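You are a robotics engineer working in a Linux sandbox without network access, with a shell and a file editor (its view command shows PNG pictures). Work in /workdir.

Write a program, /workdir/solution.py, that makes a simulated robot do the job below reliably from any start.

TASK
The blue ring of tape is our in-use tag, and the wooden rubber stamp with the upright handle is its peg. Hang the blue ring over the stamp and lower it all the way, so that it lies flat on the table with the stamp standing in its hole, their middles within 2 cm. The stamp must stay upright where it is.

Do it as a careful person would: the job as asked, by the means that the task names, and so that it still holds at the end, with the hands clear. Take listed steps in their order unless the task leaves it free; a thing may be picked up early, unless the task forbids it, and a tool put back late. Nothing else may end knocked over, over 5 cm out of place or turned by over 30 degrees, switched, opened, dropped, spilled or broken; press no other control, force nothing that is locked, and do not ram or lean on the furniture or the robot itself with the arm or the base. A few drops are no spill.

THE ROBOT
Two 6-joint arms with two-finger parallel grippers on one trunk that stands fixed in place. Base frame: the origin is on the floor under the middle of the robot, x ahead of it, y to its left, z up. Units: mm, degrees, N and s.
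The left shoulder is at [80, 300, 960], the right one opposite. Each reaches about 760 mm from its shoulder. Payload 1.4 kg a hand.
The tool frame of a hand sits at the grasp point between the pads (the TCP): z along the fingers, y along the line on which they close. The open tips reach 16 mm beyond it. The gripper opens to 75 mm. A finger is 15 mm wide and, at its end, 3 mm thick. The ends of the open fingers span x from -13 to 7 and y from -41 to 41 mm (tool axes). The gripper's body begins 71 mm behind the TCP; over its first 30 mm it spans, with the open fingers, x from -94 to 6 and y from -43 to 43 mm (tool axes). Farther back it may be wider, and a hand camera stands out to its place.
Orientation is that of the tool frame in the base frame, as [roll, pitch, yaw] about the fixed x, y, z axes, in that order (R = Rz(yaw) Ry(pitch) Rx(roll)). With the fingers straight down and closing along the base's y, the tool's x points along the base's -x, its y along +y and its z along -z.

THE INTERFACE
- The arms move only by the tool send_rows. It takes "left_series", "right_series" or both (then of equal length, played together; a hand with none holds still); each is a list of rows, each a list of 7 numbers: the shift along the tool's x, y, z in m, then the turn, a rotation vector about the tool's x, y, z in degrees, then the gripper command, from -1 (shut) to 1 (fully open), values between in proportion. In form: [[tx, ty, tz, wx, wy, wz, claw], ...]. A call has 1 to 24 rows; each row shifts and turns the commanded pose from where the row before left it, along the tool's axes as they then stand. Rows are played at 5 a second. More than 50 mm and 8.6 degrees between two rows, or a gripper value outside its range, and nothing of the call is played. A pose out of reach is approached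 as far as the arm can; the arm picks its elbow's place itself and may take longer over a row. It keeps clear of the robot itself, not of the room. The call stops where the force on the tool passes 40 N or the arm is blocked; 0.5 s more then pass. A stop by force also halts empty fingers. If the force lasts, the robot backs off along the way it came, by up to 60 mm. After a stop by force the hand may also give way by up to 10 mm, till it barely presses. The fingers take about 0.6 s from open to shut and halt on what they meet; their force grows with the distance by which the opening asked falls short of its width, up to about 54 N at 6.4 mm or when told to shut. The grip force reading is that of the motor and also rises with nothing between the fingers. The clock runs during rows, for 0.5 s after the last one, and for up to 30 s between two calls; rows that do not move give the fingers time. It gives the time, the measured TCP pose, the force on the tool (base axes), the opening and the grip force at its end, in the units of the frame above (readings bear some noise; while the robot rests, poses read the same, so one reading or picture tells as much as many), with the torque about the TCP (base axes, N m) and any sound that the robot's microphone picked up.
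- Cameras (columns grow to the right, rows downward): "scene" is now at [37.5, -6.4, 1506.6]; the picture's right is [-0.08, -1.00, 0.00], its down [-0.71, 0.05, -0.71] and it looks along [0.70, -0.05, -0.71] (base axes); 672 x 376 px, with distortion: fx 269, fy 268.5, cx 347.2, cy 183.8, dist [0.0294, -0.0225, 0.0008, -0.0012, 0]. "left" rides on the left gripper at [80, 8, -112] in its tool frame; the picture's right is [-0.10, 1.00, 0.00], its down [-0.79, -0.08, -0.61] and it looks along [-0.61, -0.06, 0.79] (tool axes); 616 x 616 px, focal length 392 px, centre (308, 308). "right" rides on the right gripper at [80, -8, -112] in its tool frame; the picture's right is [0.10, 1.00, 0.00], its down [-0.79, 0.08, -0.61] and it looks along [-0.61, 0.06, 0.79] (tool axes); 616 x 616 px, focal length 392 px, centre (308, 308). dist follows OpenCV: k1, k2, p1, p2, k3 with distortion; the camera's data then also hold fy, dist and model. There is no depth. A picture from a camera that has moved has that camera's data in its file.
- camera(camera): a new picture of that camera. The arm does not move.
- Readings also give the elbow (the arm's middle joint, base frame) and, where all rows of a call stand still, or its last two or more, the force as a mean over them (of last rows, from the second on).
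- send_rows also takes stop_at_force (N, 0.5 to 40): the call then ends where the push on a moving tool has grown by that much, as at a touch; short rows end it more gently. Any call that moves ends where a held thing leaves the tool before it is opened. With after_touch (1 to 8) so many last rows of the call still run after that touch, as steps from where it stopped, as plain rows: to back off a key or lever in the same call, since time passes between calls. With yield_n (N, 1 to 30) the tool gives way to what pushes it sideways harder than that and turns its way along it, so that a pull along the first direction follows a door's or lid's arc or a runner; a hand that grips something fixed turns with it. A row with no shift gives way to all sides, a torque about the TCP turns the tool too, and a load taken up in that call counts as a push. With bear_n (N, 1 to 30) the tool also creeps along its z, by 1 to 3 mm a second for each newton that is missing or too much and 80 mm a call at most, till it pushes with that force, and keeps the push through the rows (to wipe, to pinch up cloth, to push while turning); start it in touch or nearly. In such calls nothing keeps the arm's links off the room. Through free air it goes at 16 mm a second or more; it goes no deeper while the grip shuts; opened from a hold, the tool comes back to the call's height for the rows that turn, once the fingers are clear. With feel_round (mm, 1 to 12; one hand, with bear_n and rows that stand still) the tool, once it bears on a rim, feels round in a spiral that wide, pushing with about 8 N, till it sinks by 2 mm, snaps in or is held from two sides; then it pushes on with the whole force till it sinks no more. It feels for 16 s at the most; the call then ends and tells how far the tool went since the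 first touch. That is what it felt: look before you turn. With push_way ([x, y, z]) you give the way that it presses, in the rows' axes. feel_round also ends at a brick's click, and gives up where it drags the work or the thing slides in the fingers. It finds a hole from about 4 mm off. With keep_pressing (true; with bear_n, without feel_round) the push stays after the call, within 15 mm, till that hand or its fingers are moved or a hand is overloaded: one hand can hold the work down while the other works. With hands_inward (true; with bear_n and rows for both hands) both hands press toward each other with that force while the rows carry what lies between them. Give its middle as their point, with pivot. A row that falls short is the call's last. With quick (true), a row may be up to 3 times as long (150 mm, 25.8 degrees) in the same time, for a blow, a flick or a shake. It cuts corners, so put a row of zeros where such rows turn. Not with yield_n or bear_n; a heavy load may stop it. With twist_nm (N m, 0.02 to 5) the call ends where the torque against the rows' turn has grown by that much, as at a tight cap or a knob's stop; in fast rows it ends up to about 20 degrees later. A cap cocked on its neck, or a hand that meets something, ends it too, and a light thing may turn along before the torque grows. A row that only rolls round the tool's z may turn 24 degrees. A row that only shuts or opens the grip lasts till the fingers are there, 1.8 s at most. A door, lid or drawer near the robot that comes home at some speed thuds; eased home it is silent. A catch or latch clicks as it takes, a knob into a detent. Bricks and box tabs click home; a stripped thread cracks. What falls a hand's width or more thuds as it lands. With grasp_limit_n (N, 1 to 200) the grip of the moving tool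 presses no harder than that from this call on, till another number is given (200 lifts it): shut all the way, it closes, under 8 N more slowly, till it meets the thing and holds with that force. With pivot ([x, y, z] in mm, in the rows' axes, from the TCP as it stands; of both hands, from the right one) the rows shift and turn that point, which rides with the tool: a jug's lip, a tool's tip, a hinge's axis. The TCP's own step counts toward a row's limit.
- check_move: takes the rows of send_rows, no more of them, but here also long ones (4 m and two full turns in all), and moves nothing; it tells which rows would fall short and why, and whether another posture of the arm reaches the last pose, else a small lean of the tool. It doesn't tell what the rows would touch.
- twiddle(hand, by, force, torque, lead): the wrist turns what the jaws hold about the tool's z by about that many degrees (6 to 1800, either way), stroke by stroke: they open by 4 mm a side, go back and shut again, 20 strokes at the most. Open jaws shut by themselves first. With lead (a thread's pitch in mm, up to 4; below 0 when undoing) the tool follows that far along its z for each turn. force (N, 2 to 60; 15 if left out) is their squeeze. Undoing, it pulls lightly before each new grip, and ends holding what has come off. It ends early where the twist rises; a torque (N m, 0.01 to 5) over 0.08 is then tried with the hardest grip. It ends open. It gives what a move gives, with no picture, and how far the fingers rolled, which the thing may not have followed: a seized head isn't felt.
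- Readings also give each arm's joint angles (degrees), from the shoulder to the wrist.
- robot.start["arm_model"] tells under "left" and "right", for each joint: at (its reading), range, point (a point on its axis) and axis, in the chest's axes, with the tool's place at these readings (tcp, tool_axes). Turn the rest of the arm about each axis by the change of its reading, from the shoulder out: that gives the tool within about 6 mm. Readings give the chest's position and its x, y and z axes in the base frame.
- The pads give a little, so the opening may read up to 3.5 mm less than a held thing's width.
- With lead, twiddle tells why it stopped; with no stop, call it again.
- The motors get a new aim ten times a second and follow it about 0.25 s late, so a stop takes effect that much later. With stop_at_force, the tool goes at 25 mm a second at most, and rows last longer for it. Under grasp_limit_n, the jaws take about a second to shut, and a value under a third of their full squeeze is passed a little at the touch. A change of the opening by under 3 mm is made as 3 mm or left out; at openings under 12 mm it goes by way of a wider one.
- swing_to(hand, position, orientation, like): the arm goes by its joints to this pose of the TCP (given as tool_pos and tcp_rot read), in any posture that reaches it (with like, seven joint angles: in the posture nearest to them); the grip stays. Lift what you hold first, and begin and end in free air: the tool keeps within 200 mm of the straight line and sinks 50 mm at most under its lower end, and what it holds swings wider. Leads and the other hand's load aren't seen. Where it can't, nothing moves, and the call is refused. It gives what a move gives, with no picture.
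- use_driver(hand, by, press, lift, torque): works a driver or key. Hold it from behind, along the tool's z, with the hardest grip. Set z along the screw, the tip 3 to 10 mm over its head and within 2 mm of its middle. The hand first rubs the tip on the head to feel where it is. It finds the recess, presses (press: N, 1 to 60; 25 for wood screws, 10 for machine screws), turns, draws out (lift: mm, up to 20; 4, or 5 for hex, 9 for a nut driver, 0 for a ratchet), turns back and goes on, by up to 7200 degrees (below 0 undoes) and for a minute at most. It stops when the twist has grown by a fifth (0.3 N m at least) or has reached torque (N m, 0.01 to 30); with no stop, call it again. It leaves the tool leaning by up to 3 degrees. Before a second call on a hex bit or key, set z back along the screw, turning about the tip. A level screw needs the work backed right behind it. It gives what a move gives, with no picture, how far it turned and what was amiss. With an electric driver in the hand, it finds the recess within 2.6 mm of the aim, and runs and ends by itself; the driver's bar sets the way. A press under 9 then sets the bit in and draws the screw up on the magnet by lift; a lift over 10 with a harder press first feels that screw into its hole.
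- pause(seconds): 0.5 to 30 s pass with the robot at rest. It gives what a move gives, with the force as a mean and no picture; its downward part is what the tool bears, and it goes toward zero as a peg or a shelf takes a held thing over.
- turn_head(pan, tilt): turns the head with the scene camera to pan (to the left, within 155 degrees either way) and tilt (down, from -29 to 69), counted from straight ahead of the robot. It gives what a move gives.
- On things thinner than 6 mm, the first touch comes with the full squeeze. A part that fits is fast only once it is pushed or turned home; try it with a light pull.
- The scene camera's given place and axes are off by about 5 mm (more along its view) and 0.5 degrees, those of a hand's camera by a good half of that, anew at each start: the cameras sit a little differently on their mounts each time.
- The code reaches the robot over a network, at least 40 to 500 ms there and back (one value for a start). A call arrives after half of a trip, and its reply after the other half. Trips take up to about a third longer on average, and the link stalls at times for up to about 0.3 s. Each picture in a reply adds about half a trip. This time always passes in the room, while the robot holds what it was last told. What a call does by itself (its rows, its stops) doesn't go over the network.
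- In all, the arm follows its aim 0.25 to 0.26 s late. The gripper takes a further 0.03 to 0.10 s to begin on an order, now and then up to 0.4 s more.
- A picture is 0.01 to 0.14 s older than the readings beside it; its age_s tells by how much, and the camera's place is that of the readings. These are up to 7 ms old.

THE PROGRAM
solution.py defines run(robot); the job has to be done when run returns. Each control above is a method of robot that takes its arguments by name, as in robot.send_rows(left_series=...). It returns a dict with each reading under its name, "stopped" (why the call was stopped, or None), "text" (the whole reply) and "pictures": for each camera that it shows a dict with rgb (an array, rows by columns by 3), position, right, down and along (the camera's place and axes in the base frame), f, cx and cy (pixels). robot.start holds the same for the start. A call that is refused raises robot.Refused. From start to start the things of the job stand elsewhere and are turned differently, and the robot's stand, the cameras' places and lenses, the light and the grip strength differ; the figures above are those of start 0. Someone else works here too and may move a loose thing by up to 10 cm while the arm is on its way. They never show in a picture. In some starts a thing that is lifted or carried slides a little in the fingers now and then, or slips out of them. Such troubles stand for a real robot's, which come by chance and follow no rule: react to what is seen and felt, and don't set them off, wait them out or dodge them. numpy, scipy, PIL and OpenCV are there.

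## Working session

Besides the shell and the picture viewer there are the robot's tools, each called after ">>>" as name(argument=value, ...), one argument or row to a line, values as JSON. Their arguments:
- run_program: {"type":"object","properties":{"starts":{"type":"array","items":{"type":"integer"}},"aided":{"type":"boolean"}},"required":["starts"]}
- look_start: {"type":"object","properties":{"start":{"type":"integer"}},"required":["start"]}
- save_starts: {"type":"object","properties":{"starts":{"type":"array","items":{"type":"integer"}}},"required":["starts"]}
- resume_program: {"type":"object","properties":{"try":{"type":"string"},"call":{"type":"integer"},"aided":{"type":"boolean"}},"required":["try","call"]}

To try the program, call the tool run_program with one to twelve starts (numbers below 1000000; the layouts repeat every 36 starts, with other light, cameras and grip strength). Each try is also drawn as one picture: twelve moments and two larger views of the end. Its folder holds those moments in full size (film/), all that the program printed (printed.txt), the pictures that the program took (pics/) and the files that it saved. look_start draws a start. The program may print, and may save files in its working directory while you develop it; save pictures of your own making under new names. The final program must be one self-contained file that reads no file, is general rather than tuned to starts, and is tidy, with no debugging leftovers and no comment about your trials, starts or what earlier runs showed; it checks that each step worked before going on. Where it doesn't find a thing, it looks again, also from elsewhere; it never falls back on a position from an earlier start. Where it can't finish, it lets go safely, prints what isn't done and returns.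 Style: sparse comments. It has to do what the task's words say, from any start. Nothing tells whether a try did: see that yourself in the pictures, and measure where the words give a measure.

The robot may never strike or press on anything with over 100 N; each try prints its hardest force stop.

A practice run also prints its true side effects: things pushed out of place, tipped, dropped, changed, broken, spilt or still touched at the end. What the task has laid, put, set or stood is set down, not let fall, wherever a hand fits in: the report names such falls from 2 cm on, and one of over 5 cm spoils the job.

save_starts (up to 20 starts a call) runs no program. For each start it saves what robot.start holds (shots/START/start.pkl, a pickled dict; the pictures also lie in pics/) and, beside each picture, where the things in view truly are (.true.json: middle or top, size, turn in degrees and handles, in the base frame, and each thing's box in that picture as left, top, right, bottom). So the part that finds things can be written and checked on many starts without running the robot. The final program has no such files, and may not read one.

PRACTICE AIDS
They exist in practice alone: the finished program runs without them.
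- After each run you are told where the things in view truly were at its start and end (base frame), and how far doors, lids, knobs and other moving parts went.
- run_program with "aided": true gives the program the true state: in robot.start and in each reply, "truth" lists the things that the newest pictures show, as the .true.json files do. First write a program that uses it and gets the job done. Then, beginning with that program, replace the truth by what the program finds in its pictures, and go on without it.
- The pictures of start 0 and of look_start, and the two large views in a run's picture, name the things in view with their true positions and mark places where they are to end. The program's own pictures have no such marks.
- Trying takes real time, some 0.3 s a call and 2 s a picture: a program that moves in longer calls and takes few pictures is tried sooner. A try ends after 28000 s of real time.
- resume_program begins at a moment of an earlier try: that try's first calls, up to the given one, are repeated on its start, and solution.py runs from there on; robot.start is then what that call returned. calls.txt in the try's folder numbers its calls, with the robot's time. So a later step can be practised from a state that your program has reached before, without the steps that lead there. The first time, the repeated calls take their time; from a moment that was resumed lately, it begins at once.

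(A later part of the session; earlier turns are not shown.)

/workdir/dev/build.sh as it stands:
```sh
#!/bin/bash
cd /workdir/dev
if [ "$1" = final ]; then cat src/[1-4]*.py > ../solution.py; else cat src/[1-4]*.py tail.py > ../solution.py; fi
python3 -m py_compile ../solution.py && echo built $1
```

```bash
cd /workdir/dev; cat src/3_arm.py; cat tail.py; cat faults.py; cat mkfault.py
```

```text
# ---------------------------------------------------------------- arms

FINGER = np.array([(7, 0, 17), (7, 4, 17), (-13, 0, 12), (8, 25, -50), (8, 26, -72), (8, 0, -72), (-60, 0, -50)])
CAMERA = np.array([80.0, 0.0, -112.0])
UPPER_ARM, FOREARM, SLACK = 264.0, 252.3, 8.0
TRAVEL, SAG = TABLE + 128, 12.0


def wall_grip(side, pitch):
    """The tool in the ring's frame, astride the wall to the left (1) or right (-1) of the hole."""
    return Pose((-5, 46.5 * side, 21.5), turn((0, -pitch, 0)) @ np.diag([-1.0, 1.0, -1.0]))


class Arm:
    """Goals are poses of the ring that the grip holds, or would hold."""

    def __init__(self, robot, name):
        self.robot, self.name, self.outward = robot, name, 1 if name == "left" else -1
        self.base = np.array(robot.start["chest position"]) + (60, 300 * self.outward, 0)
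        self.skew = Pose(np.zeros(3))
        self.grip = wall_grip(0, 45)
        self.held = None
        self.read(robot.start)
        self.aim, self.jaws = self.reading, self.opening

    def read(self, reply):
        axes = Rotation.from_euler("xyz", reply[self.name + "_tcp_rot"], degrees=True).as_matrix()
        self.reading, self.opening = Pose(reply[self.name + "_tool_pos"], axes), reply[self.name + "_opening"]

    @property
    def tool(self):
        return self.reading @ self.skew

    @property
    def at(self):
        return self.tool @ self.grip.inverse()

    @property
    def aimed(self):
        return self.aim @ self.skew @ self.grip.inverse()

    @property
    def side(self):
        return np.sign(self.grip.pos[1])

    @property
    def firm(self):
        """Whether the wall sits deep and square between the fingers, with the camera clear of the table."""
        return self.grip.pos[2] < 31 and abs(self.held.axes[1, 2]) < 0.07 and (self.grip @ self.held).tilt < 5

    def command(self, goal, grip=None):
        return goal @ (grip or self.grip) @ self.skew.inverse()

    def slack(self, tool):
        """About how many mm a tool pose lies within the limits of elbow and wrist."""
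        x, z = tool.axes[..., 0], tool.axes[..., 2]
        wrist = tool.pos - 166.6 * z - 43.5 * x - self.base
        pitch = np.arctan2((z * unit(wrist * (1, 1, 0))).sum(-1), z[..., 2]) % (2 * np.pi)
        out = np.hypot(wrist[..., 0], wrist[..., 1]) - 20 - 74 * np.sin(pitch)
        up = wrist[..., 2] - 74 * np.cos(pitch)
        span = np.hypot(out, up)
        bend = np.arccos(np.minimum((span ** 2 + FOREARM ** 2 - UPPER_ARM ** 2) / (2 * span * FOREARM), 1))
        return np.minimum(UPPER_ARM + FOREARM - span, 4 * (98 - np.degrees(pitch - np.arctan2(out, up) - bend)))

    def leaned(self, goal):
        """The goal, tipped back as far as the arm needs to reach it."""
        leans = np.outer(np.arange(0, 30, 0.02), np.cross(unit((goal.pos - self.base) * (1, 1, 0)), UP))
        reached = self.slack(self.command(goal.moved(0, leans))) > SLACK
        if not reached.any():
            raise Trouble("a place is out of reach")
        return goal.moved(0, leans[reached.argmax()])

    def send(self, path):
        claw = float(np.clip(self.jaws / 37.5 - 1, -1, 1))
        for first in range(0, len(path), 24):
            poses = [self.aim, *path[first:first + 24]]
            rows = [[*(a.inner(b.pos) / 1000).tolist(), *twist(a.axes.T @ b.axes).tolist(), claw]
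                    for a, b in zip(poses, poses[1:])]
            reply = self.robot.send_rows(**{self.name + "_series": rows})
            self.read(reply)
            self.aim = self.reading if reply["stopped"] else poses[-1]
            if self.held and self.opening < 10:
                self.held = None
                raise Trouble("the ring slipped out of the fingers")
            if reply["stopped"]:
                raise Trouble(reply["stopped"])

    def go(self, goal, pace=30):
        """Sends the arm to the goal on a path that turns about its base."""
        start, goal = self.aimed, self.leaned(goal)
        swing = (bearing(goal.pos - self.base) - bearing(start.pos - self.base) + 180) % 360 - 180
        unswung = goal.swung(yawed(-swing), self.base)
        shift, rotation = unswung.pos - start.pos, twist(unswung.axes @ start.axes.T)
        length = np.linalg.norm(shift) + 9 * abs(swing)
        count = 1 + int(max(length / pace, (np.linalg.norm(rotation) + abs(swing)) / 6))
        self.send([self.command(start.moved(t * shift, t * rotation).swung(yawed(t * swing), self.base))
                   for t in np.arange(1, count + 1) / count])

    def steer(self, goal, step, within=2.0, tries=4):
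        """Brings the readings to the goal in steps, against sag and friction; eases off where it is held up."""
        start, pressed = self.at, 0.0
        shift, rotation = goal.pos - start.pos, twist(goal.axes @ start.axes.T)
        count = 1 + int(np.linalg.norm(shift) / step)
        for i in range(1, count + tries + 1):
            at, share = self.at, min(1.0, i / count)
            target = start.moved(share * shift, share * rotation)
            self.go(self.aimed.moved(target.pos - at.pos, twist(target.axes @ at.axes.T)), pace=min(step, 20))
            asked, sunk = at.pos[2] - target.pos[2], at.pos[2] - self.at.pos[2]
            pressed = pressed + asked if asked > 1 and sunk < 0.2 * asked else 0.0
            if pressed > 16 and goal.pos[2] < TABLE + 40:
                return self.go(self.aimed.moved(0.7 * pressed * UP))
            if np.linalg.norm(self.at.pos - self.aimed.pos) > 40:
                return self.go(self.aimed.moved((self.at.pos - self.aimed.pos) / 2))
            if i >= count and apart(self.at, goal) < within and abs(self.at.pos[2] - goal.pos[2]) < 1.5 + within:
                return

    def set_jaws(self, opening):
        self.jaws = opening
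        self.send([self.aim] * 4)

    def lift(self):
        self.steer(self.at.moved(30 * UP), 11, within=6, tries=1)

    def rise(self, height=TRAVEL):
        if TABLE - 25 < self.at.pos[2] < TABLE + 30:
            self.lift()
        if self.at.pos[2] < height - 12:
            self.go(self.aimed.moved((height - self.at.pos[2]) * UP))

    def carry(self, goal):
        self.rise(goal.pos[2])
        self.go(goal.moved(SAG * UP))

    def post(self, heading):
        return Pose(self.base * (1, 1, 0), yawed(heading * self.outward)) @ Pose((340, 0, TRAVEL))

    def park(self):
        if apart(self.aimed, self.post(60)) > 60:
            self.rise()
            self.go(self.post(60))

    def look(self):
        view = View(self.robot.camera(camera=self.name)["pictures"][self.name])
        view.camera = self.tool @ self.reading.inverse() @ view.camera
        for side in (-1, 1):
            view.fill(view.clear, self.tool.outer((FINGER + (0, self.opening / 2, 0)) * (1, side, 1)), 0)
        return view

    def look_at(self, thing, aside=0):
        """A picture of the thing, taken by the empty hand from a little way off."""
        self.rise()
        self.grip, self.jaws = wall_grip(0, 45), 47
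        axes = yawed(bearing(thing.pos - self.base) + aside)
        goal = Pose(thing.pos * (1, 1, 0) + TRAVEL * UP, axes) @ Pose((-120, 0, 0))
        while self.slack(self.command(goal)) < 10 and apart(goal, thing) < 300:
            goal = goal @ Pose((-10, 0, 0))
        self.go(goal)
        return self.look()

    def scan(self, heading):
        """A coarse picture of the table in one direction, taken by the empty hand from high up."""
        self.grip, self.jaws = wall_grip(0, 25), 75
        self.go(self.post(heading).moved(50 * UP))
        return self.look().coarsen(3)

    def level(self, thing):
        """Learns how the hand is tilted against its readings from a thing that stands level."""
        rotation = turn_between(thing.axes[:, 2], UP)
        self.skew = Pose(np.zeros(3), self.reading.axes.T @ rotation @ self.tool.axes)
        return thing.swung(rotation, self.reading.pos)

    def check_hold(self, view, others=()):
        """Measures how the ring sits in the fingers; gives the ring, or None if it does not show there."""
        pivots = np.outer(np.arange(-30, 31, 6), self.tool.axes[:, 1])
        ring = measure(view, self.tool @ self.held, others, (3, 3), pivots)
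        if ring is None:
            return None
        ring = Ring(ring.pos, ring.lean @ yawed(self.tool.heading))
        self.held, self.grip = self.tool.inverse() @ ring, ring.inverse() @ self.tool
        while self.grip.outer(CAMERA)[2] < 25:
            self.grip = self.grip.swung(turn((0, 0.5, 0)), np.zeros(3))
        return ring

    def let_go(self):
        self.held = None
        self.set_jaws(self.opening + 8)
        self.lift()
        self.steer(self.at @ Pose((-10, 18 * self.side, 25)), 35, within=8, tries=1)

    def lay(self, goal, within=np.inf):
        self.steer(goal.moved(-8 * UP), 8, tries=1)
        if self.at.pos[2] > goal.pos[2] + within:
            raise Trouble("the ring came to rest above the table")
        self.let_go()




# ================= development logging =================
import pickle, time, sys, traceback
np.set_printoptions(precision=1, suppress=True, linewidth=220)
import builtins
_log = open('log.txt', 'w', buffering=1)
def print(*a):
    builtins.print(*a, file=_log)
    if str(a[0])[:4] in ('Setb', 'Done', 'Not ') and 'inj.' not in a[0]: builtins.print(round(_S['t']), *a)
_S = dict(n=0, truth=None, t=0)
class _Spy:
    def __init__(s, r): s.r = r; s.start = r.start; s.Refused = r.Refused; _S['truth'] = r.start.get('truth')
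    def __getattr__(s, k):
        f = getattr(s.r, k)
        def call(**kw):
            rep = f(**kw)
            if rep.get('truth'): _S['truth'] = rep['truth']
            _S['t'] = rep.get('time_s', _S['t']); _S['rep'] = rep
            return rep
        return call
def _tr():
    T = _S['truth'] or []
    return ' '.join(f"[{t['name'][:4]} {t['centre']} t{t.get('tilt')}" + (f" y{t['yaw']}]" if 'stamp' in t['name'] else ']') for t in T if 'table' not in t['name'] and 'centre' in t)
_send = Arm.send
def _dsend(self, steps):
    try: _send(self, steps)
    finally:
        a = self.at; r = _S['rep']
        print(f"   {_S['t']:6.1f} {self.name[0]} n{len(steps)} at", a.pos, f"h{a.heading:.0f} t{a.tilt:.1f} bias", self.aimed.pos - a.pos, twist(self.aimed.axes @ a.axes.T), f"sl{self.slack(self.aim):.0f} e{r[self.name + '_joint angles'][1:5]} o{self.opening} F", r[self.name + '_force'], r['stopped'] or '')
Arm.send = _dsend
_measure = measure
def _dmeasure(view, guess, others=(), *a, **kw):
    t0 = time.process_time(); res = _measure(view, guess, others, *a, **kw); _S['n'] += 1
    th = res or guess
    _, uv, n, k = visible_edges(view, th, others); q = 0
    im = cv2.resize(view.rgb[..., ::-1].astype(np.uint8), None, fx=1.5, fy=1.5)
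    if len(uv):
        m, w = match_edges(view, uv, n, k, 2); ok = (w > 0) & (np.linalg.norm(m - uv, axis=1) < 1); q = ok.mean()
        for p, o in zip(uv, ok): cv2.circle(im, tuple(int(v) for v in ((p + .5) * 1.5 - .5) * 16), 14, (0, 255, 0) if o else (0, 0, 255), -1, cv2.LINE_AA, 4)
    cv2.imwrite(f"m{_S['n']:02d}.jpg", im[::-1, ::-1])
    f = lambda t: (type(t).__name__, t.pos, t.axes)
    v = dict(view.__dict__); v['rgb'] = view.rgb.astype(np.float16); v['camera'] = f(view.camera)
    pickle.dump((v, f(guess), [f(o) for o in others], a, kw), open(f"m{_S['n']:02d}.pkl", 'wb'))
    print(f" M{_S['n']} {guess.NAME}", 'NONE' if res is None else '', th.pos, f"d{th.pos - guess.pos} tilt {np.degrees(th.axes[:2, 2])} h{th.heading:.0f} q{q:.2f}/{len(uv)} {time.process_time() - t0:.1f}s", _tr())
    return res
measure = _dmeasure
def _wrap(cls, name, after=None):
    f = getattr(cls, name)
    def g(self, *a, **kw):
        print('>>', name, _S['t']); r = f(self, *a, **kw)
        if after: print('<<', name, *after(self, r))
        return r
    setattr(cls, name, g)
_wrap(Job, 'survey', lambda s, r: (s.ring.pos, s.stamp.pos, round(s.stamp.heading), _tr()))
_gp = lambda g: (g.pos, twist(g.axes @ np.diag([-1., 1, -1])))
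_wrap(Job, 'plan', lambda s, r: (r[0].name, *_gp(r[1]), 'relay' * int(r[2])))
_wrap(Job, 'pick', lambda s, r: [(a.name, 'grip', *_gp(a.grip), 'skew', twist(a.skew.axes)) for a in s.arms if a.held][0])
_wrap(Job, 'hang', lambda s, r: ('skews', [twist(a.skew.axes) for a in s.arms]))
_wrap(Job, 'set_down'); _wrap(Arm, 'let_go'); _wrap(Job, 'examine', lambda s, r: ('done', s.done, 'apart', round(apart(s.ring, s.stamp), 1), 'dz', round(s.ring.pos[2] - s.stamp.pos[2], 1)))
_run = run
def run(robot):
    _run(_Spy(robot))

# ================= development fault injection =================
import os, zlib
_mode = {}
_run2 = run
_hang, _steer, _pick, _carry = Job.hang, Arm.steer, Job.pick, Arm.carry
def run(robot):
    T = [t for t in robot.start['truth'] if 'stamp' in t['name']][0]
    key = (int(T['centre'][0]), int(T['centre'][1]))
    _mode.update(m=MODES.get(key), used=False, n=0)
    builtins.print('mode', _mode['m'], key)
    _run2(robot)
def _drop(arm):
    _mode['used'] = True; print('!! injected drop'); arm.jaws = 40
    arm.robot.send_rows(**{arm.name + '_series': [[0, 0, 0, 0, 0, 0, 0.1]] * 4})
    arm.jaws = 0; arm.held = None; arm.send([arm.aim] * 4)
    raise Trouble('injected drop')
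def _fsteer(arm, goal, step, within=2.0, tries=4):
    m = _mode['m']
    if m and m[0] == 'drop' and not _mode['used'] and _mode.get('hanging') and goal.pos[2] - _mode['job'].stamp.pos[2] < m[1] + 8:
        _steer(arm, goal @ Pose((m[2], m[3], 0)), step, within, tries); _drop(arm)
    return _steer(arm, goal, step, within, tries)
def _fhang(job, arm):
    m = _mode['m']; _mode.update(job=job, hanging=True)
    if m and m[0] == 'stamp' and not _mode['used']:
        _mode['used'] = True; job.stamp = job.stamp.moved(np.array([m[1], m[2], 0.]))
    if m and m[0] == 'slid' and not _mode['used']:
        _mode['used'] = True; _mode['hanging'] = False; raise Trouble('injected slide')
    try: return _hang(job, arm)
    finally: _mode['hanging'] = False
def _fpick(job, arm, grip):
    m = _mode['m']
    if m and m[0] == 'ring' and not _mode['used']:
        _mode['used'] = True; job.ring = job.ring.moved(np.array([m[1], m[2], 0.]))
    return _pick(job, arm, grip)
Arm.steer, Job.hang, Job.pick = _fsteer, _fhang, _fpick
_rise = Arm.rise
_rng = np.random.default_rng()
def _frise(arm, height=TRAVEL):
    m = _mode['m']
    if m and m[0] == 'slip' and arm.held and _mode['n'] < m[1] and arm.at.pos[2] < height - 40:
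        _mode['n'] += 1; before = arm.at.pos
        goal = arm.aimed.moved((height - arm.at.pos[2]) * UP); st = arm.aimed
        k = _rng.integers(0, 3); claw = (arm.opening + 4.5) / 37.5 - 1
        poses = [arm.aim] + [arm.command(arm.leaned(st.moved(t * (goal.pos - st.pos)))) for t in (1/3, 2/3, 1, 1, 1, 1)]
        rows = [[*(a.inner(b.pos) / 1000).tolist(), *twist(a.axes.T @ b.axes).tolist(), claw if i >= k else -1] for i, (a, b) in enumerate(zip(poses, poses[1:]))]
        arm.read(arm.robot.send_rows(**{arm.name + '_series': rows})); arm.aim = arm.reading; arm.held = None
        arm.robot.pause(seconds=2); T = arm.robot.camera(camera='scene')['truth']
        builtins.print('slip', k, before[:2].round(), [(t['name'][:4], t['centre'], t.get('tilt')) for t in T if t['name'][:4] in ('mask', 'rubb')][:2])
        raise Trouble('inj')
    return _rise(arm, height)
Arm.rise = _frise
import json,sys,glob
modes=eval(sys.argv[1]); M={}
for s,m in modes.items():
    T=json.load(open(glob.glob(f'/workdir/shots/{s%36}/pics/*scene.true.json')[0]))['things']
    t=[t for t in T if 'stamp' in t['name']][0]; M[(int(t['centre'][0]),int(t['centre'][1]))]=m
open('/workdir/solution.py','a').write(f'\nMODES={M!r}\n'+open('/workdir/dev/faults.py').read())
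print(list(modes))
```

```bash
cd /workdir; ls runs | tail -30; ls runs/023_start1018; ls runs/023_start1018/pics | head -100; cat runs/023_start1018/printed.txt | head -60; cat dev/replay.py
```

```text
021_start281
021_start283
021_start287
022_start1000
022_start1001
022_start1002
022_start1003
022_start1004
022_start1005
022_start1006
022_start1007
022_start1008
022_start1009
022_start1010
022_start1011
023_start1012
023_start1013
023_start1014
023_start1015
023_start1016
023_start1017
023_start1018
023_start1019
023_start1020
023_start1021
023_start1022
023_start1023
024_start1015
024_start1016
024_start1018
calls.txt
film
film.png
pics
printed.txt
solution.py
000_left.json
000_left.png
000_right.json
000_right.png
000_scene.json
000_scene.png
008_scene.json
008_scene.png
012_right.json
012_right.png
014_right.json
014_right.png
020_right.json
020_right.png
026_right.json
026_right.png
033_right.json
033_right.png
042_scene.json
042_scene.png
045_right.json
045_right.png
047_right.json
047_right.png
053_right.json
053_right.png
059_right.json
059_right.png
066_right.json
066_right.png
078_scene.json
078_scene.png
082_left.json
082_left.png
084_left.json
084_left.png
091_left.json
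091_left.png
098_scene.json
098_scene.png
102_left.json
102_left.png
104_left.json
104_left.png
110_left.json
110_left.png
116_scene.json
116_scene.png
120_left.json
120_left.png
122_left.json
122_left.png
130_left.json
130_left.png
133_left.json
133_left.png
140_left.json
140_left.png
150_scene.json
150_scene.png
154_left.json
154_left.png
156_left.json
156_left.png
161_left.json
161_left.png
167_scene.json
167_scene.png
170_left.json
170_left.png
173_left.json
173_left.png
178_left.json
178_left.png
185_left.json
185_left.png
191_left.json
191_left.png
200_scene.json
200_scene.png
203_left.json
203_left.png
205_left.json
205_left.png
215_left.json
215_left.png
218_left.json
218_left.png
225_left.json
225_left.png
230_left.json
230_left.png
234_left.json
234_left.png
237_left.json
237_left.png
242_left.json
242_left.png
245_left.json
245_left.png
Setback: the ring slipped out of the fingers.
Setback: the ring slipped out of the fingers.
Setback: the blue ring is no longer where it was seen.
Setback: the blue ring is no longer where it was seen.
Setback: the ring slipped out of the fingers.
Setback: stopped in row 1 (left hand): the held thing left the tool; the commanded pose is now the measured one.
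Setback: the blue ring is no longer where it was seen.
Setback: the ring slipped out of the fingers.
Done: the blue ring lies flat round the stamp.
import sys,time,glob,pickle
exec(''.join(open(f).read() for f in sorted(glob.glob('/workdir/dev/src/[1-4]*.py'))))
np.set_printoptions(precision=1,suppress=True,linewidth=200)
def load(f):
    v,g,o,a,kw=pickle.load(open(f,'rb')); mk=lambda t:globals()[t[0]](t[1],t[2])
    view=View.__new__(View); view.__dict__.update(v); view.rgb=view.rgb.astype(np.float32); view.camera=mk(v['camera'])
    if 'spread' in kw: kw['spread']=kw['spread'][:2]
    return view,mk(g),[mk(t) for t in o],[x[:2] for x in a[:1]],kw
def quality(view,th,others):
    _,uv,n,k=visible_edges(view,th,others)
    if not len(uv): return 0,0
    m,w=match_edges(view,uv,n,k,2); ok=(w>0)&(np.linalg.norm(m-uv,axis=1)<1); return round(ok.mean(),2),len(uv)
if __name__=='__main__':
  for f in sorted(glob.glob(f'/workdir/runs/{sys.argv[1]}/m*.pkl')):
    if sys.argv[2:] and str(int(f[-6:-4])) not in sys.argv[2:]: continue
    view,g,o,a,kw=load(f); t0=time.time(); r=measure(view,g,o,*a,**kw); th=r or g
    print(f[-7:-4],g.NAME,'NONE' if r is None else '',th.pos,'d',th.pos-g.pos,np.degrees(th.axes[:2,2]),round(th.heading),quality(view,th,o),round(time.time()-t0,2))
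```

```bash
cd /workdir; cut -c1-220 runs/023_start1018/calls.txt | sed -n 20,175p
```

```text
20 44.1 s send_rows
21 44.4 s camera
22 46.7 s send_rows
23 47.8 s send_rows
24 49.1 s send_rows
25 50.5 s send_rows
26 51.6 s send_rows
27 52.0 s camera
28 53.3 s send_rows
29 54.7 s send_rows
30 56.2 s send_rows
31 61.8 s send_rows
32 64.1 s send_rows
33 65.5 s turn_head
34 65.8 s camera
35 76.1 s send_rows
36 76.4 s camera
37 78.7 s send_rows
38 79.1 s camera
39 82.5 s send_rows
40 83.7 s send_rows
41 84.8 s send_rows
42 86.1 s send_rows
43 86.4 s camera
44 87.9 s send_rows
45 89.2 s send_rows
46 90.5 s send_rows
47 91.9 s send_rows
48 92.3 s camera
49 94.4 s send_rows
50 95.5 s send_rows
51 96.7 s send_rows
52 98.0 s send_rows
53 99.0 s send_rows
54 99.4 s camera
55 100.7 s send_rows
56 102.0 s send_rows
57 103.2 s send_rows
58 104.5 s send_rows
59 107.7 s send_rows
60 113.4 s send_rows
61 116.6 s send_rows
62 117.9 s turn_head
63 118.3 s camera
64 128.9 s send_rows
65 131.2 s send_rows
66 131.5 s camera
67 133.7 s send_rows
68 134.1 s camera
69 138.0 s send_rows
70 139.2 s send_rows
71 140.6 s send_rows
72 141.9 s send_rows
73 142.9 s send_rows
74 143.3 s camera
75 145.3 s send_rows
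76 151.0 s send_rows
77 154.3 s send_rows
78 155.6 s turn_head
79 156.0 s camera
80 166.6 s send_rows
81 169.5 s send_rows
82 169.8 s camera
83 172.1 s send_rows
84 172.5 s camera
85 176.5 s send_rows
86 177.7 s send_rows
87 179.1 s send_rows
88 180.3 s send_rows
89 180.7 s camera
90 182.6 s send_rows
91 188.3 s send_rows
92 191.6 s send_rows
93 192.9 s turn_head
94 193.3 s camera
95 204.0 s send_rows
96 207.2 s send_rows
97 207.6 s camera
98 209.8 s send_rows
99 210.2 s camera
100 214.6 s send_rows
101 215.8 s send_rows
102 217.1 s send_rows
103 218.3 s send_rows
104 219.4 s send_rows
105 220.5 s send_rows
106 220.8 s camera
107 222.3 s send_rows
108 223.3 s send_rows
109 223.7 s camera
110 224.9 s send_rows
111 226.1 s send_rows
112 227.2 s send_rows
113 228.2 s send_rows
114 229.3 s send_rows
115 229.7 s camera
116 232.2 s send_rows
117 233.2 s send_rows
118 235.4 s send_rows
119 236.5 s send_rows
120 237.9 s send_rows
121 243.6 s send_rows
122 246.9 s send_rows
123 248.2 s turn_head
124 248.6 s camera
125 259.6 s send_rows
126 262.4 s send_rows
127 262.8 s camera
128 265.0 s send_rows
129 265.4 s camera
130 269.3 s send_rows
131 270.6 s send_rows
132 271.9 s send_rows
133 273.2 s send_rows
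134 273.5 s camera
135 275.4 s send_rows
136 281.1 s send_rows
137 284.2 s send_rows
138 285.6 s turn_head
139 285.9 s camera
140 297.3 s send_rows
141 300.6 s send_rows
142 301.0 s camera
143 303.1 s send_rows
144 303.4 s camera
145 307.9 s send_rows
146 309.2 s send_rows
147 310.6 s send_rows
148 311.8 s send_rows
149 312.2 s camera
150 313.7 s send_rows
151 314.7 s send_rows
152 315.8 s send_rows
153 316.9 s send_rows
154 317.9 s send_rows
155 318.3 s camera
156 319.6 s send_rows
157 320.7 s send_rows
158 321.9 s send_rows
159 323.1 s send_rows
160 324.2 s send_rows
161 324.6 s camera
162 326.6 s send_rows
163 327.7 s send_rows
164 329.2 s send_rows
165 331.0 s send_rows
166 336.7 s send_rows
167 340.0 s send_rows
168 341.4 s turn_head
169 341.8 s camera
170 354.0 s send_rows
171 356.7 s send_rows
172 357.0 s camera
173 359.5 s send_rows
174 359.9 s camera
175 363.9 s send_rows
```

```bash
cd /workdir/dev; ./build.sh; cat ../runs/023_start1018/pics/091_left.json | head -40; cat lg.sh; cat mm.py
```

```text
built
{"position": [497.5, 129.0, 990.3], "right": [0.4509, 0.886, -0.1081], "down": [0.2279, 0.0028, 0.9737], "along": [0.863, -0.4636, -0.2007], "f": 392.3, "cx": 308.0, "cy": 308.0, "age_s": 0.113}#!/bin/bash
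# compact log: only measures and notes
sed -E 's/(\[rubb[^]]*\][^]]*\]).*/\1/' /workdir/runs/$1/log.txt | { if [ -z "$2" ]; then grep -v '^   '; else cat; fi; } | cut -c1-200
import sys,cv2,numpy as np
d=sys.argv[1]; I=[]
for n in sys.argv[2:]:
    im=cv2.imread(f'/workdir/runs/{d}/m{int(n):02d}.jpg'); im=cv2.resize(im,(640,640),interpolation=cv2.INTER_AREA); cv2.putText(im,n,(5,620),0,0.8,(0,0,255),2); I.append(im)
while len(I)%3 and len(I)>3: I.append(I[0]*0)
cv2.imwrite('/workdir/view/a.png',np.vstack([np.hstack(I[i:i+3]) for i in range(0,len(I),3)]))
```

>>> resume_program(
  try="023_start1018",
  call=77,
  aided=true,
)

```text
start 1018: the program ran to its end; ended at 610 s after 258 calls; force stops 0; side effects: none; picture: runs/025_start1018/film.png
truly, at the start (base frame, mm): masking tape middle [604.0, -150.0, 912.0], turned -168.0 degrees; work table top [820.0, 300.0, 900.0], turned -90.0 degrees; rubber stamp middle [537.0, 11.0, 939.0], turned -90.0 degrees; masking tape middle [600.0, 210.0, 912.0], turned -90.0 degrees
truly, at the end (base frame, mm): masking tape middle [521.0, 29.0, 912.0], turned 141.0 degrees; work table top [820.0, 300.0, 900.0], turned -90.0 degrees; rubber stamp middle [519.0, 32.0, 939.0], turned -74.0 degrees
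181 Setback: the blue ring is no longer where it was seen.
243 Setback: the ring slipped out of the fingers.
295 Setback: the ring slipped out of the fingers.
333 Setback: the blue ring is no longer where it was seen.
415 Setback: the stamp is no longer where it was seen.
501 Setback: the ring slipped out of the fingers.
610 Done: the blue ring lies flat round the stamp.
```

```bash
cd /workdir/dev; ./lg.sh 025_start1018 | head -90
```

```text
>> survey 0
<< survey [607.1  12.3 900. ] [517.   32.4 900. ] -80 [mask [593.0, 13.0, 923.0] t12] [rubb [519.0, 32.0, 939.0] t0 y-75.0]
>> plan 155.7
<< plan left [-5.  46.5 21.5] [  0. -48.   0.] 
>> examine 155.7
 M1 blue ring  [587.5  17.9 902.4] d[-19.5   5.5   2.4] tilt [14.   4.5] h-1 q1.00/240 0.2s [mask [593.0, 13.0, 923.0] t12] [rubb [519.0, 32.0, 939.0] t0 y-75.0]
 M2 stamp  [516.9  41.4 888.8] d[19.4  3.5  0.9] tilt [3.  1.2] h-71 q0.95/244 1.2s [mask [593.0, 13.0, 923.0] t12] [rubb [519.0, 32.0, 939.0] t0 y-75.0]
<< examine done False apart 74.5 dz 13.5
>> plan 172.7
<< plan left [-5.  46.5 21.5] [  0. -51.   0.] 
>> pick 172.7
 M3 blue ring NONE [587.5  17.9 902.4] d[0. 0. 0.] tilt [14.   4.5] h-1 q0.01/274 0.3s [mask [593.0, 13.0, 923.0] t12] [rubb [519.0, 32.0, 939.0] t0 y-75.0]
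Setback: the blue ring is no longer where it was seen.
>> survey 181.2
<< survey [607.1  12.3 900. ] [517.   32.4 900. ] -80 [mask [593.0, 13.0, 923.0] t12] [rubb [519.0, 32.0, 939.0] t0 y-75.0]
>> plan 194.1
<< plan left [-5.  46.5 21.5] [  0. -48.   0.] 
>> examine 194.1
 M4 blue ring  [590.7  20.1 906. ] d[-16.4   7.7   6. ] tilt [12.4  4.6] h1 q0.93/278 0.2s [mask [593.0, 13.0, 923.0] t12] [rubb [519.0, 32.0, 939.0] t0 y-75.0]
 M5 stamp  [521.   43.5 894.3] d[20.4  3.4  1.3] tilt [1.1 1.3] h-71 q0.96/238 1.2s [mask [593.0, 13.0, 923.0] t12] [rubb [519.0, 32.0, 939.0] t0 y-75.0]
<< examine done False apart 73.5 dz 11.7
>> plan 211.3
<< plan left [-5.  46.5 21.5] [  0. -51.   0.] 
>> pick 211.3
 M6 blue ring  [594.1  11.1 910.9] d[ 3.4 -8.9  4.9] tilt [13.9  4.6] h-1 q0.99/249 0.2s [mask [593.0, 13.0, 923.0] t12] [rubb [519.0, 32.0, 939.0] t0 y-75.0]
 M7 blue ring  [593.3   9.  911.5] d[-0.8 -2.2  0.6] tilt [13.9  4.5] h-1 q0.98/242 0.1s [mask [593.0, 13.0, 923.0] t12] [rubb [519.0, 32.0, 939.0] t0 y-75.0]
 M8 blue ring  [593.6  10.3 910.1] d[ 0.3  1.4 -1.4] tilt [13.8  4.4] h-1 q0.97/119 0.0s [mask [593.0, 13.0, 923.0] t12] [rubb [519.0, 32.0, 939.0] t0 y-75.0]
Setback: the ring slipped out of the fingers.
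>> survey 243.0
<< survey [602.   17.3 900. ] [517.   32.4 900. ] -80 [mask [591.0, 17.0, 923.0] t12] [rubb [519.0, 32.0, 939.0] t0 y-75.0]
>> plan 254.9
<< plan left [-5.  46.5 21.5] [  0. -48.   0.] 
>> examine 254.9
 M9 blue ring  [582.8  19.7 901.5] d[-19.1   2.5   1.5] tilt [15.5  3.9] h-1 q0.99/262 0.3s [mask [591.0, 17.0, 923.0] t12] [rubb [519.0, 32.0, 939.0] t0 y-75.0]
 M10 stamp  [512.5  39.2 887.4] d[14.6  4.4  1.6] tilt [4.9 0.6] h-71 q0.98/246 1.2s [mask [591.0, 17.0, 923.0] t12] [rubb [519.0, 32.0, 939.0] t0 y-75.0]
<< examine done False apart 73.0 dz 14.1
>> plan 271.6
<< plan left [-5.  46.5 21.5] [  0. -51.   0.] 
>> pick 271.6
 M11 blue ring  [592.   15.9 910.3] d[ 9.2 -3.8  8.8] tilt [14.2  4.2] h-1 q0.95/282 0.3s [mask [591.0, 17.0, 923.0] t12] [rubb [519.0, 32.0, 939.0] t0 y-75.0]
 M12 blue ring  [591.7  14.3 911.4] d[-0.3 -1.5  1.1] tilt [14.2  4.5] h-1 q0.99/266 0.1s [mask [591.0, 17.0, 923.0] t12] [rubb [519.0, 32.0, 939.0] t0 y-75.0]
 M13 blue ring  [591.3  13.8 910.3] d[-0.4 -0.6 -1.1] tilt [14.1  4.1] h-1 q0.98/229 0.1s [mask [591.0, 17.0, 923.0] t12] [rubb [519.0, 32.0, 939.0] t0 y-75.0]
Setback: the ring slipped out of the fingers.
>> survey 295.2
<< survey [601.2  21.3 900. ] [517.   32.4 900. ] -80 [mask [592.0, 21.0, 923.0] t12] [rubb [519.0, 32.0, 939.0] t0 y-75.0]
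>> plan 307.0
<< plan left [-5.  46.5 21.5] [  0. -48.   0.] 
>> examine 307.0
 M14 blue ring  [585.9  26.6 902.5] d[-15.3   5.3   2.5] tilt [14.   4.8] h-1 q0.99/210 0.2s [mask [592.0, 21.0, 923.0] t12] [rubb [519.0, 32.0, 939.0] t0 y-75.0]
 M15 stamp  [516.9  41.1 888.8] d[15.3  3.4  0.8] tilt [2.9 1.1] h-71 q0.96/244 1.2s [mask [592.0, 21.0, 923.0] t12] [rubb [519.0, 32.0, 939.0] t0 y-75.0]
<< examine done False apart 70.4 dz 13.7
>> plan 324.6
<< plan left [-5.  46.5 21.5] [  0. -51.   0.] 
>> pick 324.6
 M16 blue ring NONE [585.9  26.6 902.5] d[0. 0. 0.] tilt [14.   4.8] h-1 q0.02/249 0.4s [mask [592.0, 21.0, 923.0] t12] [rubb [519.0, 32.0, 939.0] t0 y-75.0]
Setback: the blue ring is no longer where it was seen.
>> survey 333.0
<< survey [601.2  21.3 900. ] [517.   32.4 900. ] -80 [mask [592.0, 21.0, 923.0] t12] [rubb [519.0, 32.0, 939.0] t0 y-75.0]
>> plan 345.7
<< plan left [-5.  46.5 21.5] [  0. -48.   0.] 
>> examine 345.7
 M17 blue ring  [589.9  28.1 905.4] d[-11.3   6.8   5.4] tilt [12.2  4.9] h1 q0.95/276 0.1s [mask [592.0, 21.0, 923.0] t12] [rubb [519.0, 32.0, 939.0] t0 y-75.0]
 M18 stamp  [520.8  43.1 894.4] d[15.2  4.   1.9] tilt [1.  1.3] h-71 q0.97/238 1.2s [mask [592.0, 21.0, 923.0] t12] [rubb [519.0, 32.0, 939.0] t0 y-75.0]
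<< examine done False apart 70.6 dz 11.0
>> plan 363.8
<< plan left [-5.  46.5 21.5] [  0. -51.   0.] 
>> pick 363.8
 M19 blue ring  [593.2  19.4 910.5] d[ 3.4 -8.7  5. ] tilt [13.5  4.8] h-2 q1.00/235 0.1s [mask [592.0, 21.0, 923.0] t12] [rubb [519.0, 32.0, 939.0] t0 y-75.0]
 M20 blue ring  [591.6  16.5 910.5] d[-1.6 -2.9  0. ] tilt [13.5  4.7] h-2 q0.99/234 0.1s [mask [592.0, 21.0, 923.0] t12] [rubb [519.0, 32.0, 939.0] t0 y-75.0]
 M21 blue ring  [592.9  19.  909.8] d[ 1.3  2.5 -0.7] tilt [13.4  4.8] h-2 q0.89/113 0.1s [mask [592.0, 21.0, 923.0] t12] [rubb [519.0, 32.0, 939.0] t0 y-75.0]
 M22 blue ring  [586.8  21.1 941.5] d[-5.9  1.   1.9] tilt [13.8  4.9] h-2 q0.93/120 0.1s [mask [584.0, 22.0, 955.0] t12] [rubb [516.0, 31.0, 940.0] t4 y-75.0]
<< pick left grip [-1.3 44.  21.5] [  0.1 -52.   -0.9] skew [0. 0. 0.]
>> hang 389.0
 M23 blue ring  [ 511.1   63.2 1005.6] d[-1.7  0.5 -0.8] tilt [-0.  -0.1] h-64 q0.97/135 0.0s [mask [511.0, 63.0, 1020.0] t5] [rubb [519.0, 32.0, 939.0] t0 y-74.0]
 M24 stamp  [510.4  32.1 898.3] d[-10.4 -11.    3.8] tilt [5.3 0.4] h-71 q0.86/143 0.2s [mask [511.0, 63.0, 1020.0] t5] [rubb [519.0, 32.0, 939.0] t0 y-74.0]
 M25 blue ring  [ 515.3   52.1 1005.1] d[ 0.1 -0.2 -0.5] tilt [0.3 0.1] h-65 q0.96/136 0.1s [mask [515.0, 55.0, 1022.0] t1] [rubb [519.0, 32.0, 939.0] t0 y-74.0]
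 M26 stamp  [520.5  30.8 895. ] d[-2.1 -2.3  0.4] tilt [ 0.1 -0.4] h-71 q0.84/142 0.1s [mask [515.0, 55.0, 1022.0] t1] [rubb [519.0, 32.0, 939.0] t0 y-74.0]
 M27 blue ring  [522.1  30.5 964.7] d[-0.   0.1 -0.2] tilt [ 0.1 -0. ] h-65 q0.96/138 0.0s [mask [522.0, 33.0, 982.0] t0] [rubb [519.0, 32.0, 939.0] t0 y-74.0]
 M28 stamp  [520.   30.5 895.6] d[-0.8  0.5  0.4] tilt [-1.1 -1. ] h-70 q0.84/107 0.2s [mask [522.0, 33.0, 982.0] t0] [rubb [519.0, 32.0, 939.0] t0 y-74.0]
 M29 blue ring  [520.8  29.2 946.8] d[-0.3 -0.2  0.7] tilt [-0.5  0.1] h-65 q0.96/125 0.0s [mask [521.0, 32.0, 963.0] t2] [rubb [519.0, 32.0, 939.0] t0 y-74.0]
 M30 stamp  [518.3  28.8 896.7] d[ 0.1 -0.1 -0. ] tilt [0.4 0.5] h-71 q0.78/114 0.3s [mask [521.0, 32.0, 963.0] t2] [rubb [519.0, 32.0, 939.0] t0 y-74.0]
 M31 blue ring  [519.9  31.  924.3] d[ 0.1  0.6 -0.5] tilt [ 0.1 -0. ] h-65 q0.94/123 0.1s [mask [519.0, 31.0, 941.0] t0] [rubb [519.0, 32.0, 939.0] t0 y-74.0]
 M32 stamp NONE [518.9  29.4 896.2] d[0. 0. 0.] tilt [0. 0.] h-71 q0.17/70 0.2s [mask [519.0, 31.0, 941.0] t0] [rubb [519.0, 32.0, 939.0] t0 y-74.0]
Setback: the stamp is no longer where it was seen.
>> set_down 414.7
 M33 blue ring  [ 455.  -123.9  938.8] d[ 0.6 -0.   0. ] tilt [-0.3  0.2] h-42 q0.96/136 0.1s [mask [452.0, -124.0, 954.0] t1] [rubb [519.0, 32.0, 939.0] t0 y-74.0]
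>> let_go 437.4
>> survey 444.4
<< survey [ 455.1 -129.3  900. ] [520.   30.3 900. ] -80 [mask [453.0, -127.0, 912.0] t0] [rubb [519.0, 32.0, 939.0] t0 y-74.0]
>> plan 457.1
```

```bash
cd /workdir/dev; python3 mm.py 025_start1018 3 16 32 8 13 21; ./lg.sh 025_start1018 all | sed -n '/^ M8 /,/Setback/p;/^ M13 /,/Setback/p;/^ M21 /,/M22/p'; ./lg.sh 025_start1018 all | sed -n '/^ M2 /,/Setback/p'; ./lg.sh 025_start1018 | sed -n '90,130p'
```

```text
 M8 blue ring  [593.6  10.3 910.1] d[ 0.3  1.4 -1.4] tilt [13.8  4.4] h-1 q0.97/119 0.0s [mask [593.0, 13.0, 923.0] t12] [rubb [519.0, 32.0, 939.0] t0 y-75.0]
    239.4 l n4 at [593.8   8.3 913. ] h-17 t13.2 bias [ 0.1 -1.2  4.2] [-0.1 -1.  -0.1] sl31 e[50.0, 0.0, 52.0, 36.9] o16.7 F [6.8, -2.0, 2.0] 
    240.5 l n1 at [590.   10.5 914.1] h-17 t14.2 bias [ 3.9 -3.4 13.1] [-0.6 -2.1 -0.1] sl27 e[50.1, 0.0, 50.8, 39.1] o16.7 F [-10.9, 4.6, -4.4] 
    241.8 l n2 at [596.2   7.5 940. ] h-17 t12.6 bias [ 1.6 -2.7  6.1] [-0.3 -1.4 -0.2] sl21 e[50.5, 0.0, 45.3, 42.3] o19.6 F [-5.3, 2.5, -2.4] 
    243.0 l n1 at [596.4   8.  940.3] h-17 t12.6 bias [0. 0. 0.] [0. 0. 0.] sl20 e[50.5, 0.0, 45.3, 42.4] o0.0 F [0.1, 0.7, -0.1] stopped in row 1 (left hand): the held thing left the tool; the comman
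Setback: the ring slipped out of the fingers.
 M13 blue ring  [591.3  13.8 910.3] d[-0.4 -0.6 -1.1] tilt [14.1  4.1] h-1 q0.98/229 0.1s [mask [591.0, 17.0, 923.0] t12] [rubb [519.0, 32.0, 939.0] t0 y-75.0]
    292.1 l n4 at [593.1  12.8 913.2] h-17 t15.8 bias [-1.7  0.5 -2.4] [ 0.3  0.5 -0.1] sl19 e[53.5, 0.0, 44.3, 43.8] o16.7 F [1.2, -0.6, 0.3] 
    293.1 l n1 at [587.5  14.7 916.6] h-17 t16.9 bias [ 3.9 -1.4  4.3] [-0.3 -0.8 -0.1] sl15 e[53.9, 0.0, 42.3, 47.0] o16.7 F [-14.6, 6.0, -4.1] 
    295.2 l n2 at [596.3  13.  938.7] h-17 t15.2 bias [0. 0. 0.] [0. 0. 0.] sl9 e[55.6, 0.0, 34.8, 50.7] o0.0 F [-0.6, -0.2, 0.0] stopped in row 2 (left hand): the held thing left the tool; the comman
Setback: the ring slipped out of the fingers.
 M21 blue ring  [592.9  19.  909.8] d[ 1.3  2.5 -0.7] tilt [13.4  4.8] h-2 q0.89/113 0.1s [mask [592.0, 21.0, 923.0] t12] [rubb [519.0, 32.0, 939.0] t0 y-75.0]
    385.6 l n4 at [589.8  16.9 911. ] h-11 t13.7 bias [ 3.2 -1.6  7.4] [-0.6 -1.2 -0.1] sl36 e[47.2, 0.0, 56.6, 36.3] o17.8 F [-1.1, 0.5, -0.1] 
    386.7 l n1 at [588.2  17.6 916.4] h-11 t14.0 bias [ 4.7 -2.3 12. ] [-0.8 -1.6 -0.2] sl32 e[47.2, 0.0, 55.1, 38.2] o17.8 F [1.6, -0.1, -1.6] 
    387.9 l n2 at [591.6  16.1 936.2] h-11 t13.3 bias [ 2.9 -1.6  6.8] [-0.6 -1.1 -0.2] sl27 e[47.5, 0.0, 50.7, 41.4] o17.8 F [-4.1, 1.7, -3.2] 
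    389.0 l n1 at [589.6  18.  940.8] h-11 t13.7 bias [ 3.2 -2.7  7. ] [-0.6 -1.1 -0. ] sl24 e[47.7, 0.0, 49.0, 43.5] o17.8 F [-11.7, 4.2, -3.7] 
 M22 blue ring  [586.8  21.1 941.5] d[-5.9  1.   1.9] tilt [13.8  4.9] h-2 q0.93/120 0.1s [mask [584.0, 22.0, 955.0] t12] [rubb [516.0, 31.0, 940.0] t4 y-75.0]
 M2 stamp  [516.9  41.4 888.8] d[19.4  3.5  0.9] tilt [3.  1.2] h-71 q0.95/244 1.2s [mask [593.0, 13.0, 923.0] t12] [rubb [519.0, 32.0, 939.0] t0 y-75.0]
<< examine done False apart 74.5 dz 13.5
>> plan 172.7
<< plan left [-5.  46.5 21.5] [  0. -51.   0.] 
>> pick 172.7
    177.4 l n10 at [ 586.1   17.2 1026. ] h-23 t10.9 bias [ 1.4  0.7 -5.7] [-0.2  0.6 -0.2] sl8 e[47.9, 0.0, 33.1, 52.5] o47.0 F [-5.4, 1.5, -1.9] 
    178.7 l n2 at [589.6  17.3 998.7] h-23 t12.4 bias [ 2.1  2.  -5. ] [-0.1  0.1 -0.1] sl9 e[50.7, 0.0, 33.0, 52.3] o47.0 F [-11.1, 4.3, -5.1] 
    179.9 l n2 at [594.4  19.7 977.5] h-22 t13.0 bias [  2.1   2.3 -10. ] [ 0.5  0.7 -0.4] sl9 e[51.7, 0.0, 35.6, 49.9] o47.0 F [2.0, -0.9, 3.3] 
    181.2 l n2 at [598.2  20.8 945. ] h-22 t14.9 bias [ 2.5  2.9 -9.1] [ 0.4  0.3 -0.1] sl8 e[56.2, 0.0, 33.4, 50.5] o47.0 F [-1.5, 0.2, 0.6] 
 M3 blue ring NONE [587.5  17.9 902.4] d[0. 0. 0.] tilt [14.   4.5] h-1 q0.01/274 0.3s [mask [593.0, 13.0, 923.0] t12] [rubb [519.0, 32.0, 939.0] t0 y-75.0]
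Setback: the blue ring is no longer where it was seen.
>> plan 457.1
<< plan left [ -5.  -46.5  21.5] [  0. -45.   0.] 
>> examine 457.1
 M34 blue ring  [ 460.2 -120.1  895.8] d[ 5.1  9.2 -4.2] tilt [-0.3 -0.1] h1 q0.99/324 0.2s [mask [453.0, -127.0, 912.0] t0] [rubb [519.0, 32.0, 939.0] t0 y-74.0]
 M35 stamp  [525.6  40.9 894.3] d[ 1.1  1.8 -1.5] tilt [ 0.  -0.3] h-71 q0.90/247 0.9s [mask [453.0, -127.0, 912.0] t0] [rubb [519.0, 32.0, 939.0] t0 y-74.0]
<< examine done False apart 174.4 dz 1.5
>> plan 475.6
<< plan left [ -5.  -46.5  21.5] [  0. -45.   0.] 
>> pick 475.6
 M36 blue ring  [ 453.9 -121.1  900.5] d[-5.6 -0.7  4.6] tilt [-1.4 -0.4] h1 q0.99/292 0.1s [mask [453.0, -127.0, 912.0] t0] [rubb [519.0, 32.0, 939.0] t0 y-74.0]
 M37 blue ring  [ 451.9 -121.4  899.1] d[-0.4  0.1 -0.4] tilt [-0.1  0. ] h1 q0.98/242 0.1s [mask [453.0, -127.0, 912.0] t0] [rubb [519.0, 32.0, 939.0] t0 y-74.0]
 M38 blue ring  [ 450.5 -126.6  912.1] d[ -1.1  -5.5 -11.4] tilt [ 5.7 11.4] h7 q0.95/253 2.7s [mask [452.0, -131.0, 912.0] t0] [rubb [519.0, 32.0, 939.0] t0 y-74.0]
Setback: the ring slipped out of the fingers.
>> survey 501.1
<< survey [ 451.7 -131.1  900. ] [520.   30.3 900. ] -80 [mask [452.0, -131.0, 912.0] t0] [rubb [519.0, 32.0, 939.0] t0 y-74.0]
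>> plan 517.3
<< plan left [ -5.  -46.5  21.5] [  0. -45.   0.] 
>> examine 517.3
 M39 blue ring  [ 458.3 -120.6  895.9] d[ 6.5 10.6 -4.1] tilt [ 0.3 -0.1] h2 q0.95/325 0.2s [mask [452.0, -131.0, 912.0] t0] [rubb [519.0, 32.0, 939.0] t0 y-74.0]
 M40 stamp  [525.6  44.3 894.9] d[-1.9  3.6 -1.7] tilt [-0.  -0.3] h-71 q0.94/244 1.0s [mask [452.0, -131.0, 912.0] t0] [rubb [519.0, 32.0, 939.0] t0 y-74.0]
<< examine done False apart 178.0 dz 1.7
>> plan 535.4
<< plan left [ -5.  -46.5  21.5] [  0. -45.   0.] 
>> pick 535.4
 M41 blue ring  [ 451.3 -125.2  899.5] d[-7.9 -4.4  3. ] tilt [-0.4  0.1] h-1 q0.98/292 0.2s [mask [452.0, -131.0, 912.0] t0] [rubb [519.0, 32.0, 939.0] t0 y-74.0]
 M42 blue ring  [ 450.7 -124.4  899.6] d[-0.2  0.6  0.2] tilt [-0.  0.] h-1 q0.99/271 0.1s [mask [452.0, -131.0, 912.0] t0] [rubb [519.0, 32.0, 939.0] t0 y-74.0]
 M43 blue ring  [ 451.1 -124.5  898.8] d[ 0.4 -0.1 -0.8] tilt [ 0.1 -0.1] h-1 q0.99/243 0.1s [mask [452.0, -131.0, 912.0] t0] [rubb [519.0, 32.0, 939.0] t0 y-74.0]
 M44 blue ring  [ 447.6 -122.3  921.9] d[-3.1  2.4  0.6] tilt [ 0.5 -0.2] h-1 q0.97/208 0.1s [mask [448.0, -129.0, 934.0] t1] [rubb [519.0, 32.0, 939.0] t0 y-74.0]
<< pick left grip [ -1.8 -45.7  20.1] [  0.3 -44.8  -0.1] skew [-1.4 -1.8  2.2]
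>> hang 559.6
 M45 blue ring  [ 509.1   59.6 1001. ] d[ 0.2  0.2 -0.3] tilt [0.5 0. ] h-49 q0.99/209 0.1s [mask [510.0, 53.0, 1018.0] t0] [rubb [519.0, 32.0, 939.0] t0 y-74.0]
 M46 stamp  [517.6  39.6 895.8] d[-7.9 -4.7  0.9] tilt [ 1.1 -0.1] h-71 q0.95/156 0.2s [mask [510.0, 53.0, 1018.0] t0] [rubb [519.0, 32.0, 939.0] t0 y-74.0]
 M47 blue ring  [518.6  37.7 963.3] d[ 0.1 -0.4 -0.3] tilt [0.3 0. ] h-49 q1.00/208 0.1s [mask [520.0, 34.0, 980.0] t1] [rubb [519.0, 32.0, 939.0] t0 y-74.0]
 M48 stamp  [517.7  36.  896.4] d[-2.4 -3.5 -0.3] tilt [-0.3 -0.1] h-71 q0.94/156 0.2s [mask [520.0, 34.0, 980.0] t1] [rubb [519.0, 32.0, 939.0] t0 y-74.0]
 M49 blue ring  [515.8  35.7 939.3] d[-0.1  0.2 -0.3] tilt [ 0.5 -0.1] h-50 q1.00/178 0.1s [mask [518.0, 32.0, 956.0] t1] [rubb [519.0, 32.0, 939.0] t0 y-74.0]
 M50 stamp  [517.5  35.9 895.9] d[ 0.2 -0.1 -0.3] tilt [-0.1  0.1] h-71 q0.95/132 0.1s [mask [518.0, 32.0, 956.0] t1] [rubb [519.0, 32.0, 939.0] t0 y-74.0]
 M51 blue ring  [516.2  35.3 925.2] d[-0.3  0.4 -0.2] tilt [-0.2 -0.1] h-49 q0.99/177 0.1s [mask [518.0, 31.0, 942.0] t0] [rubb [519.0, 32.0, 939.0] t0 y-74.0]
 M52 stamp  [517.5  36.4 895.8] d[ 0.1  0.4 -0.1] tilt [ 0.1 -0.2] h-71 q0.88/86 0.1s [mask [518.0, 31.0, 942.0] t0] [rubb [519.0, 32.0, 939.0] t0 y-74.0]
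 M53 blue ring  [517.1  34.2 909.3] d[ 0.3 -0.7  0.9] tilt [-0.1  0. ] h-49 q0.97/187 0.1s [mask [519.0, 30.0, 926.0] t0] [rubb [519.0, 32.0, 939.0] t0 y-74.0]
 M54 blue ring  [519.2  33.2 896.5] d[-0.3  0.3 -0.3] tilt [-0.7  0.5] h-49 q1.00/189 0.1s [mask [521.0, 29.0, 913.0] t1] [rubb [519.0, 32.0, 939.0] t0 y-74.0]
>> let_go 587.9
```

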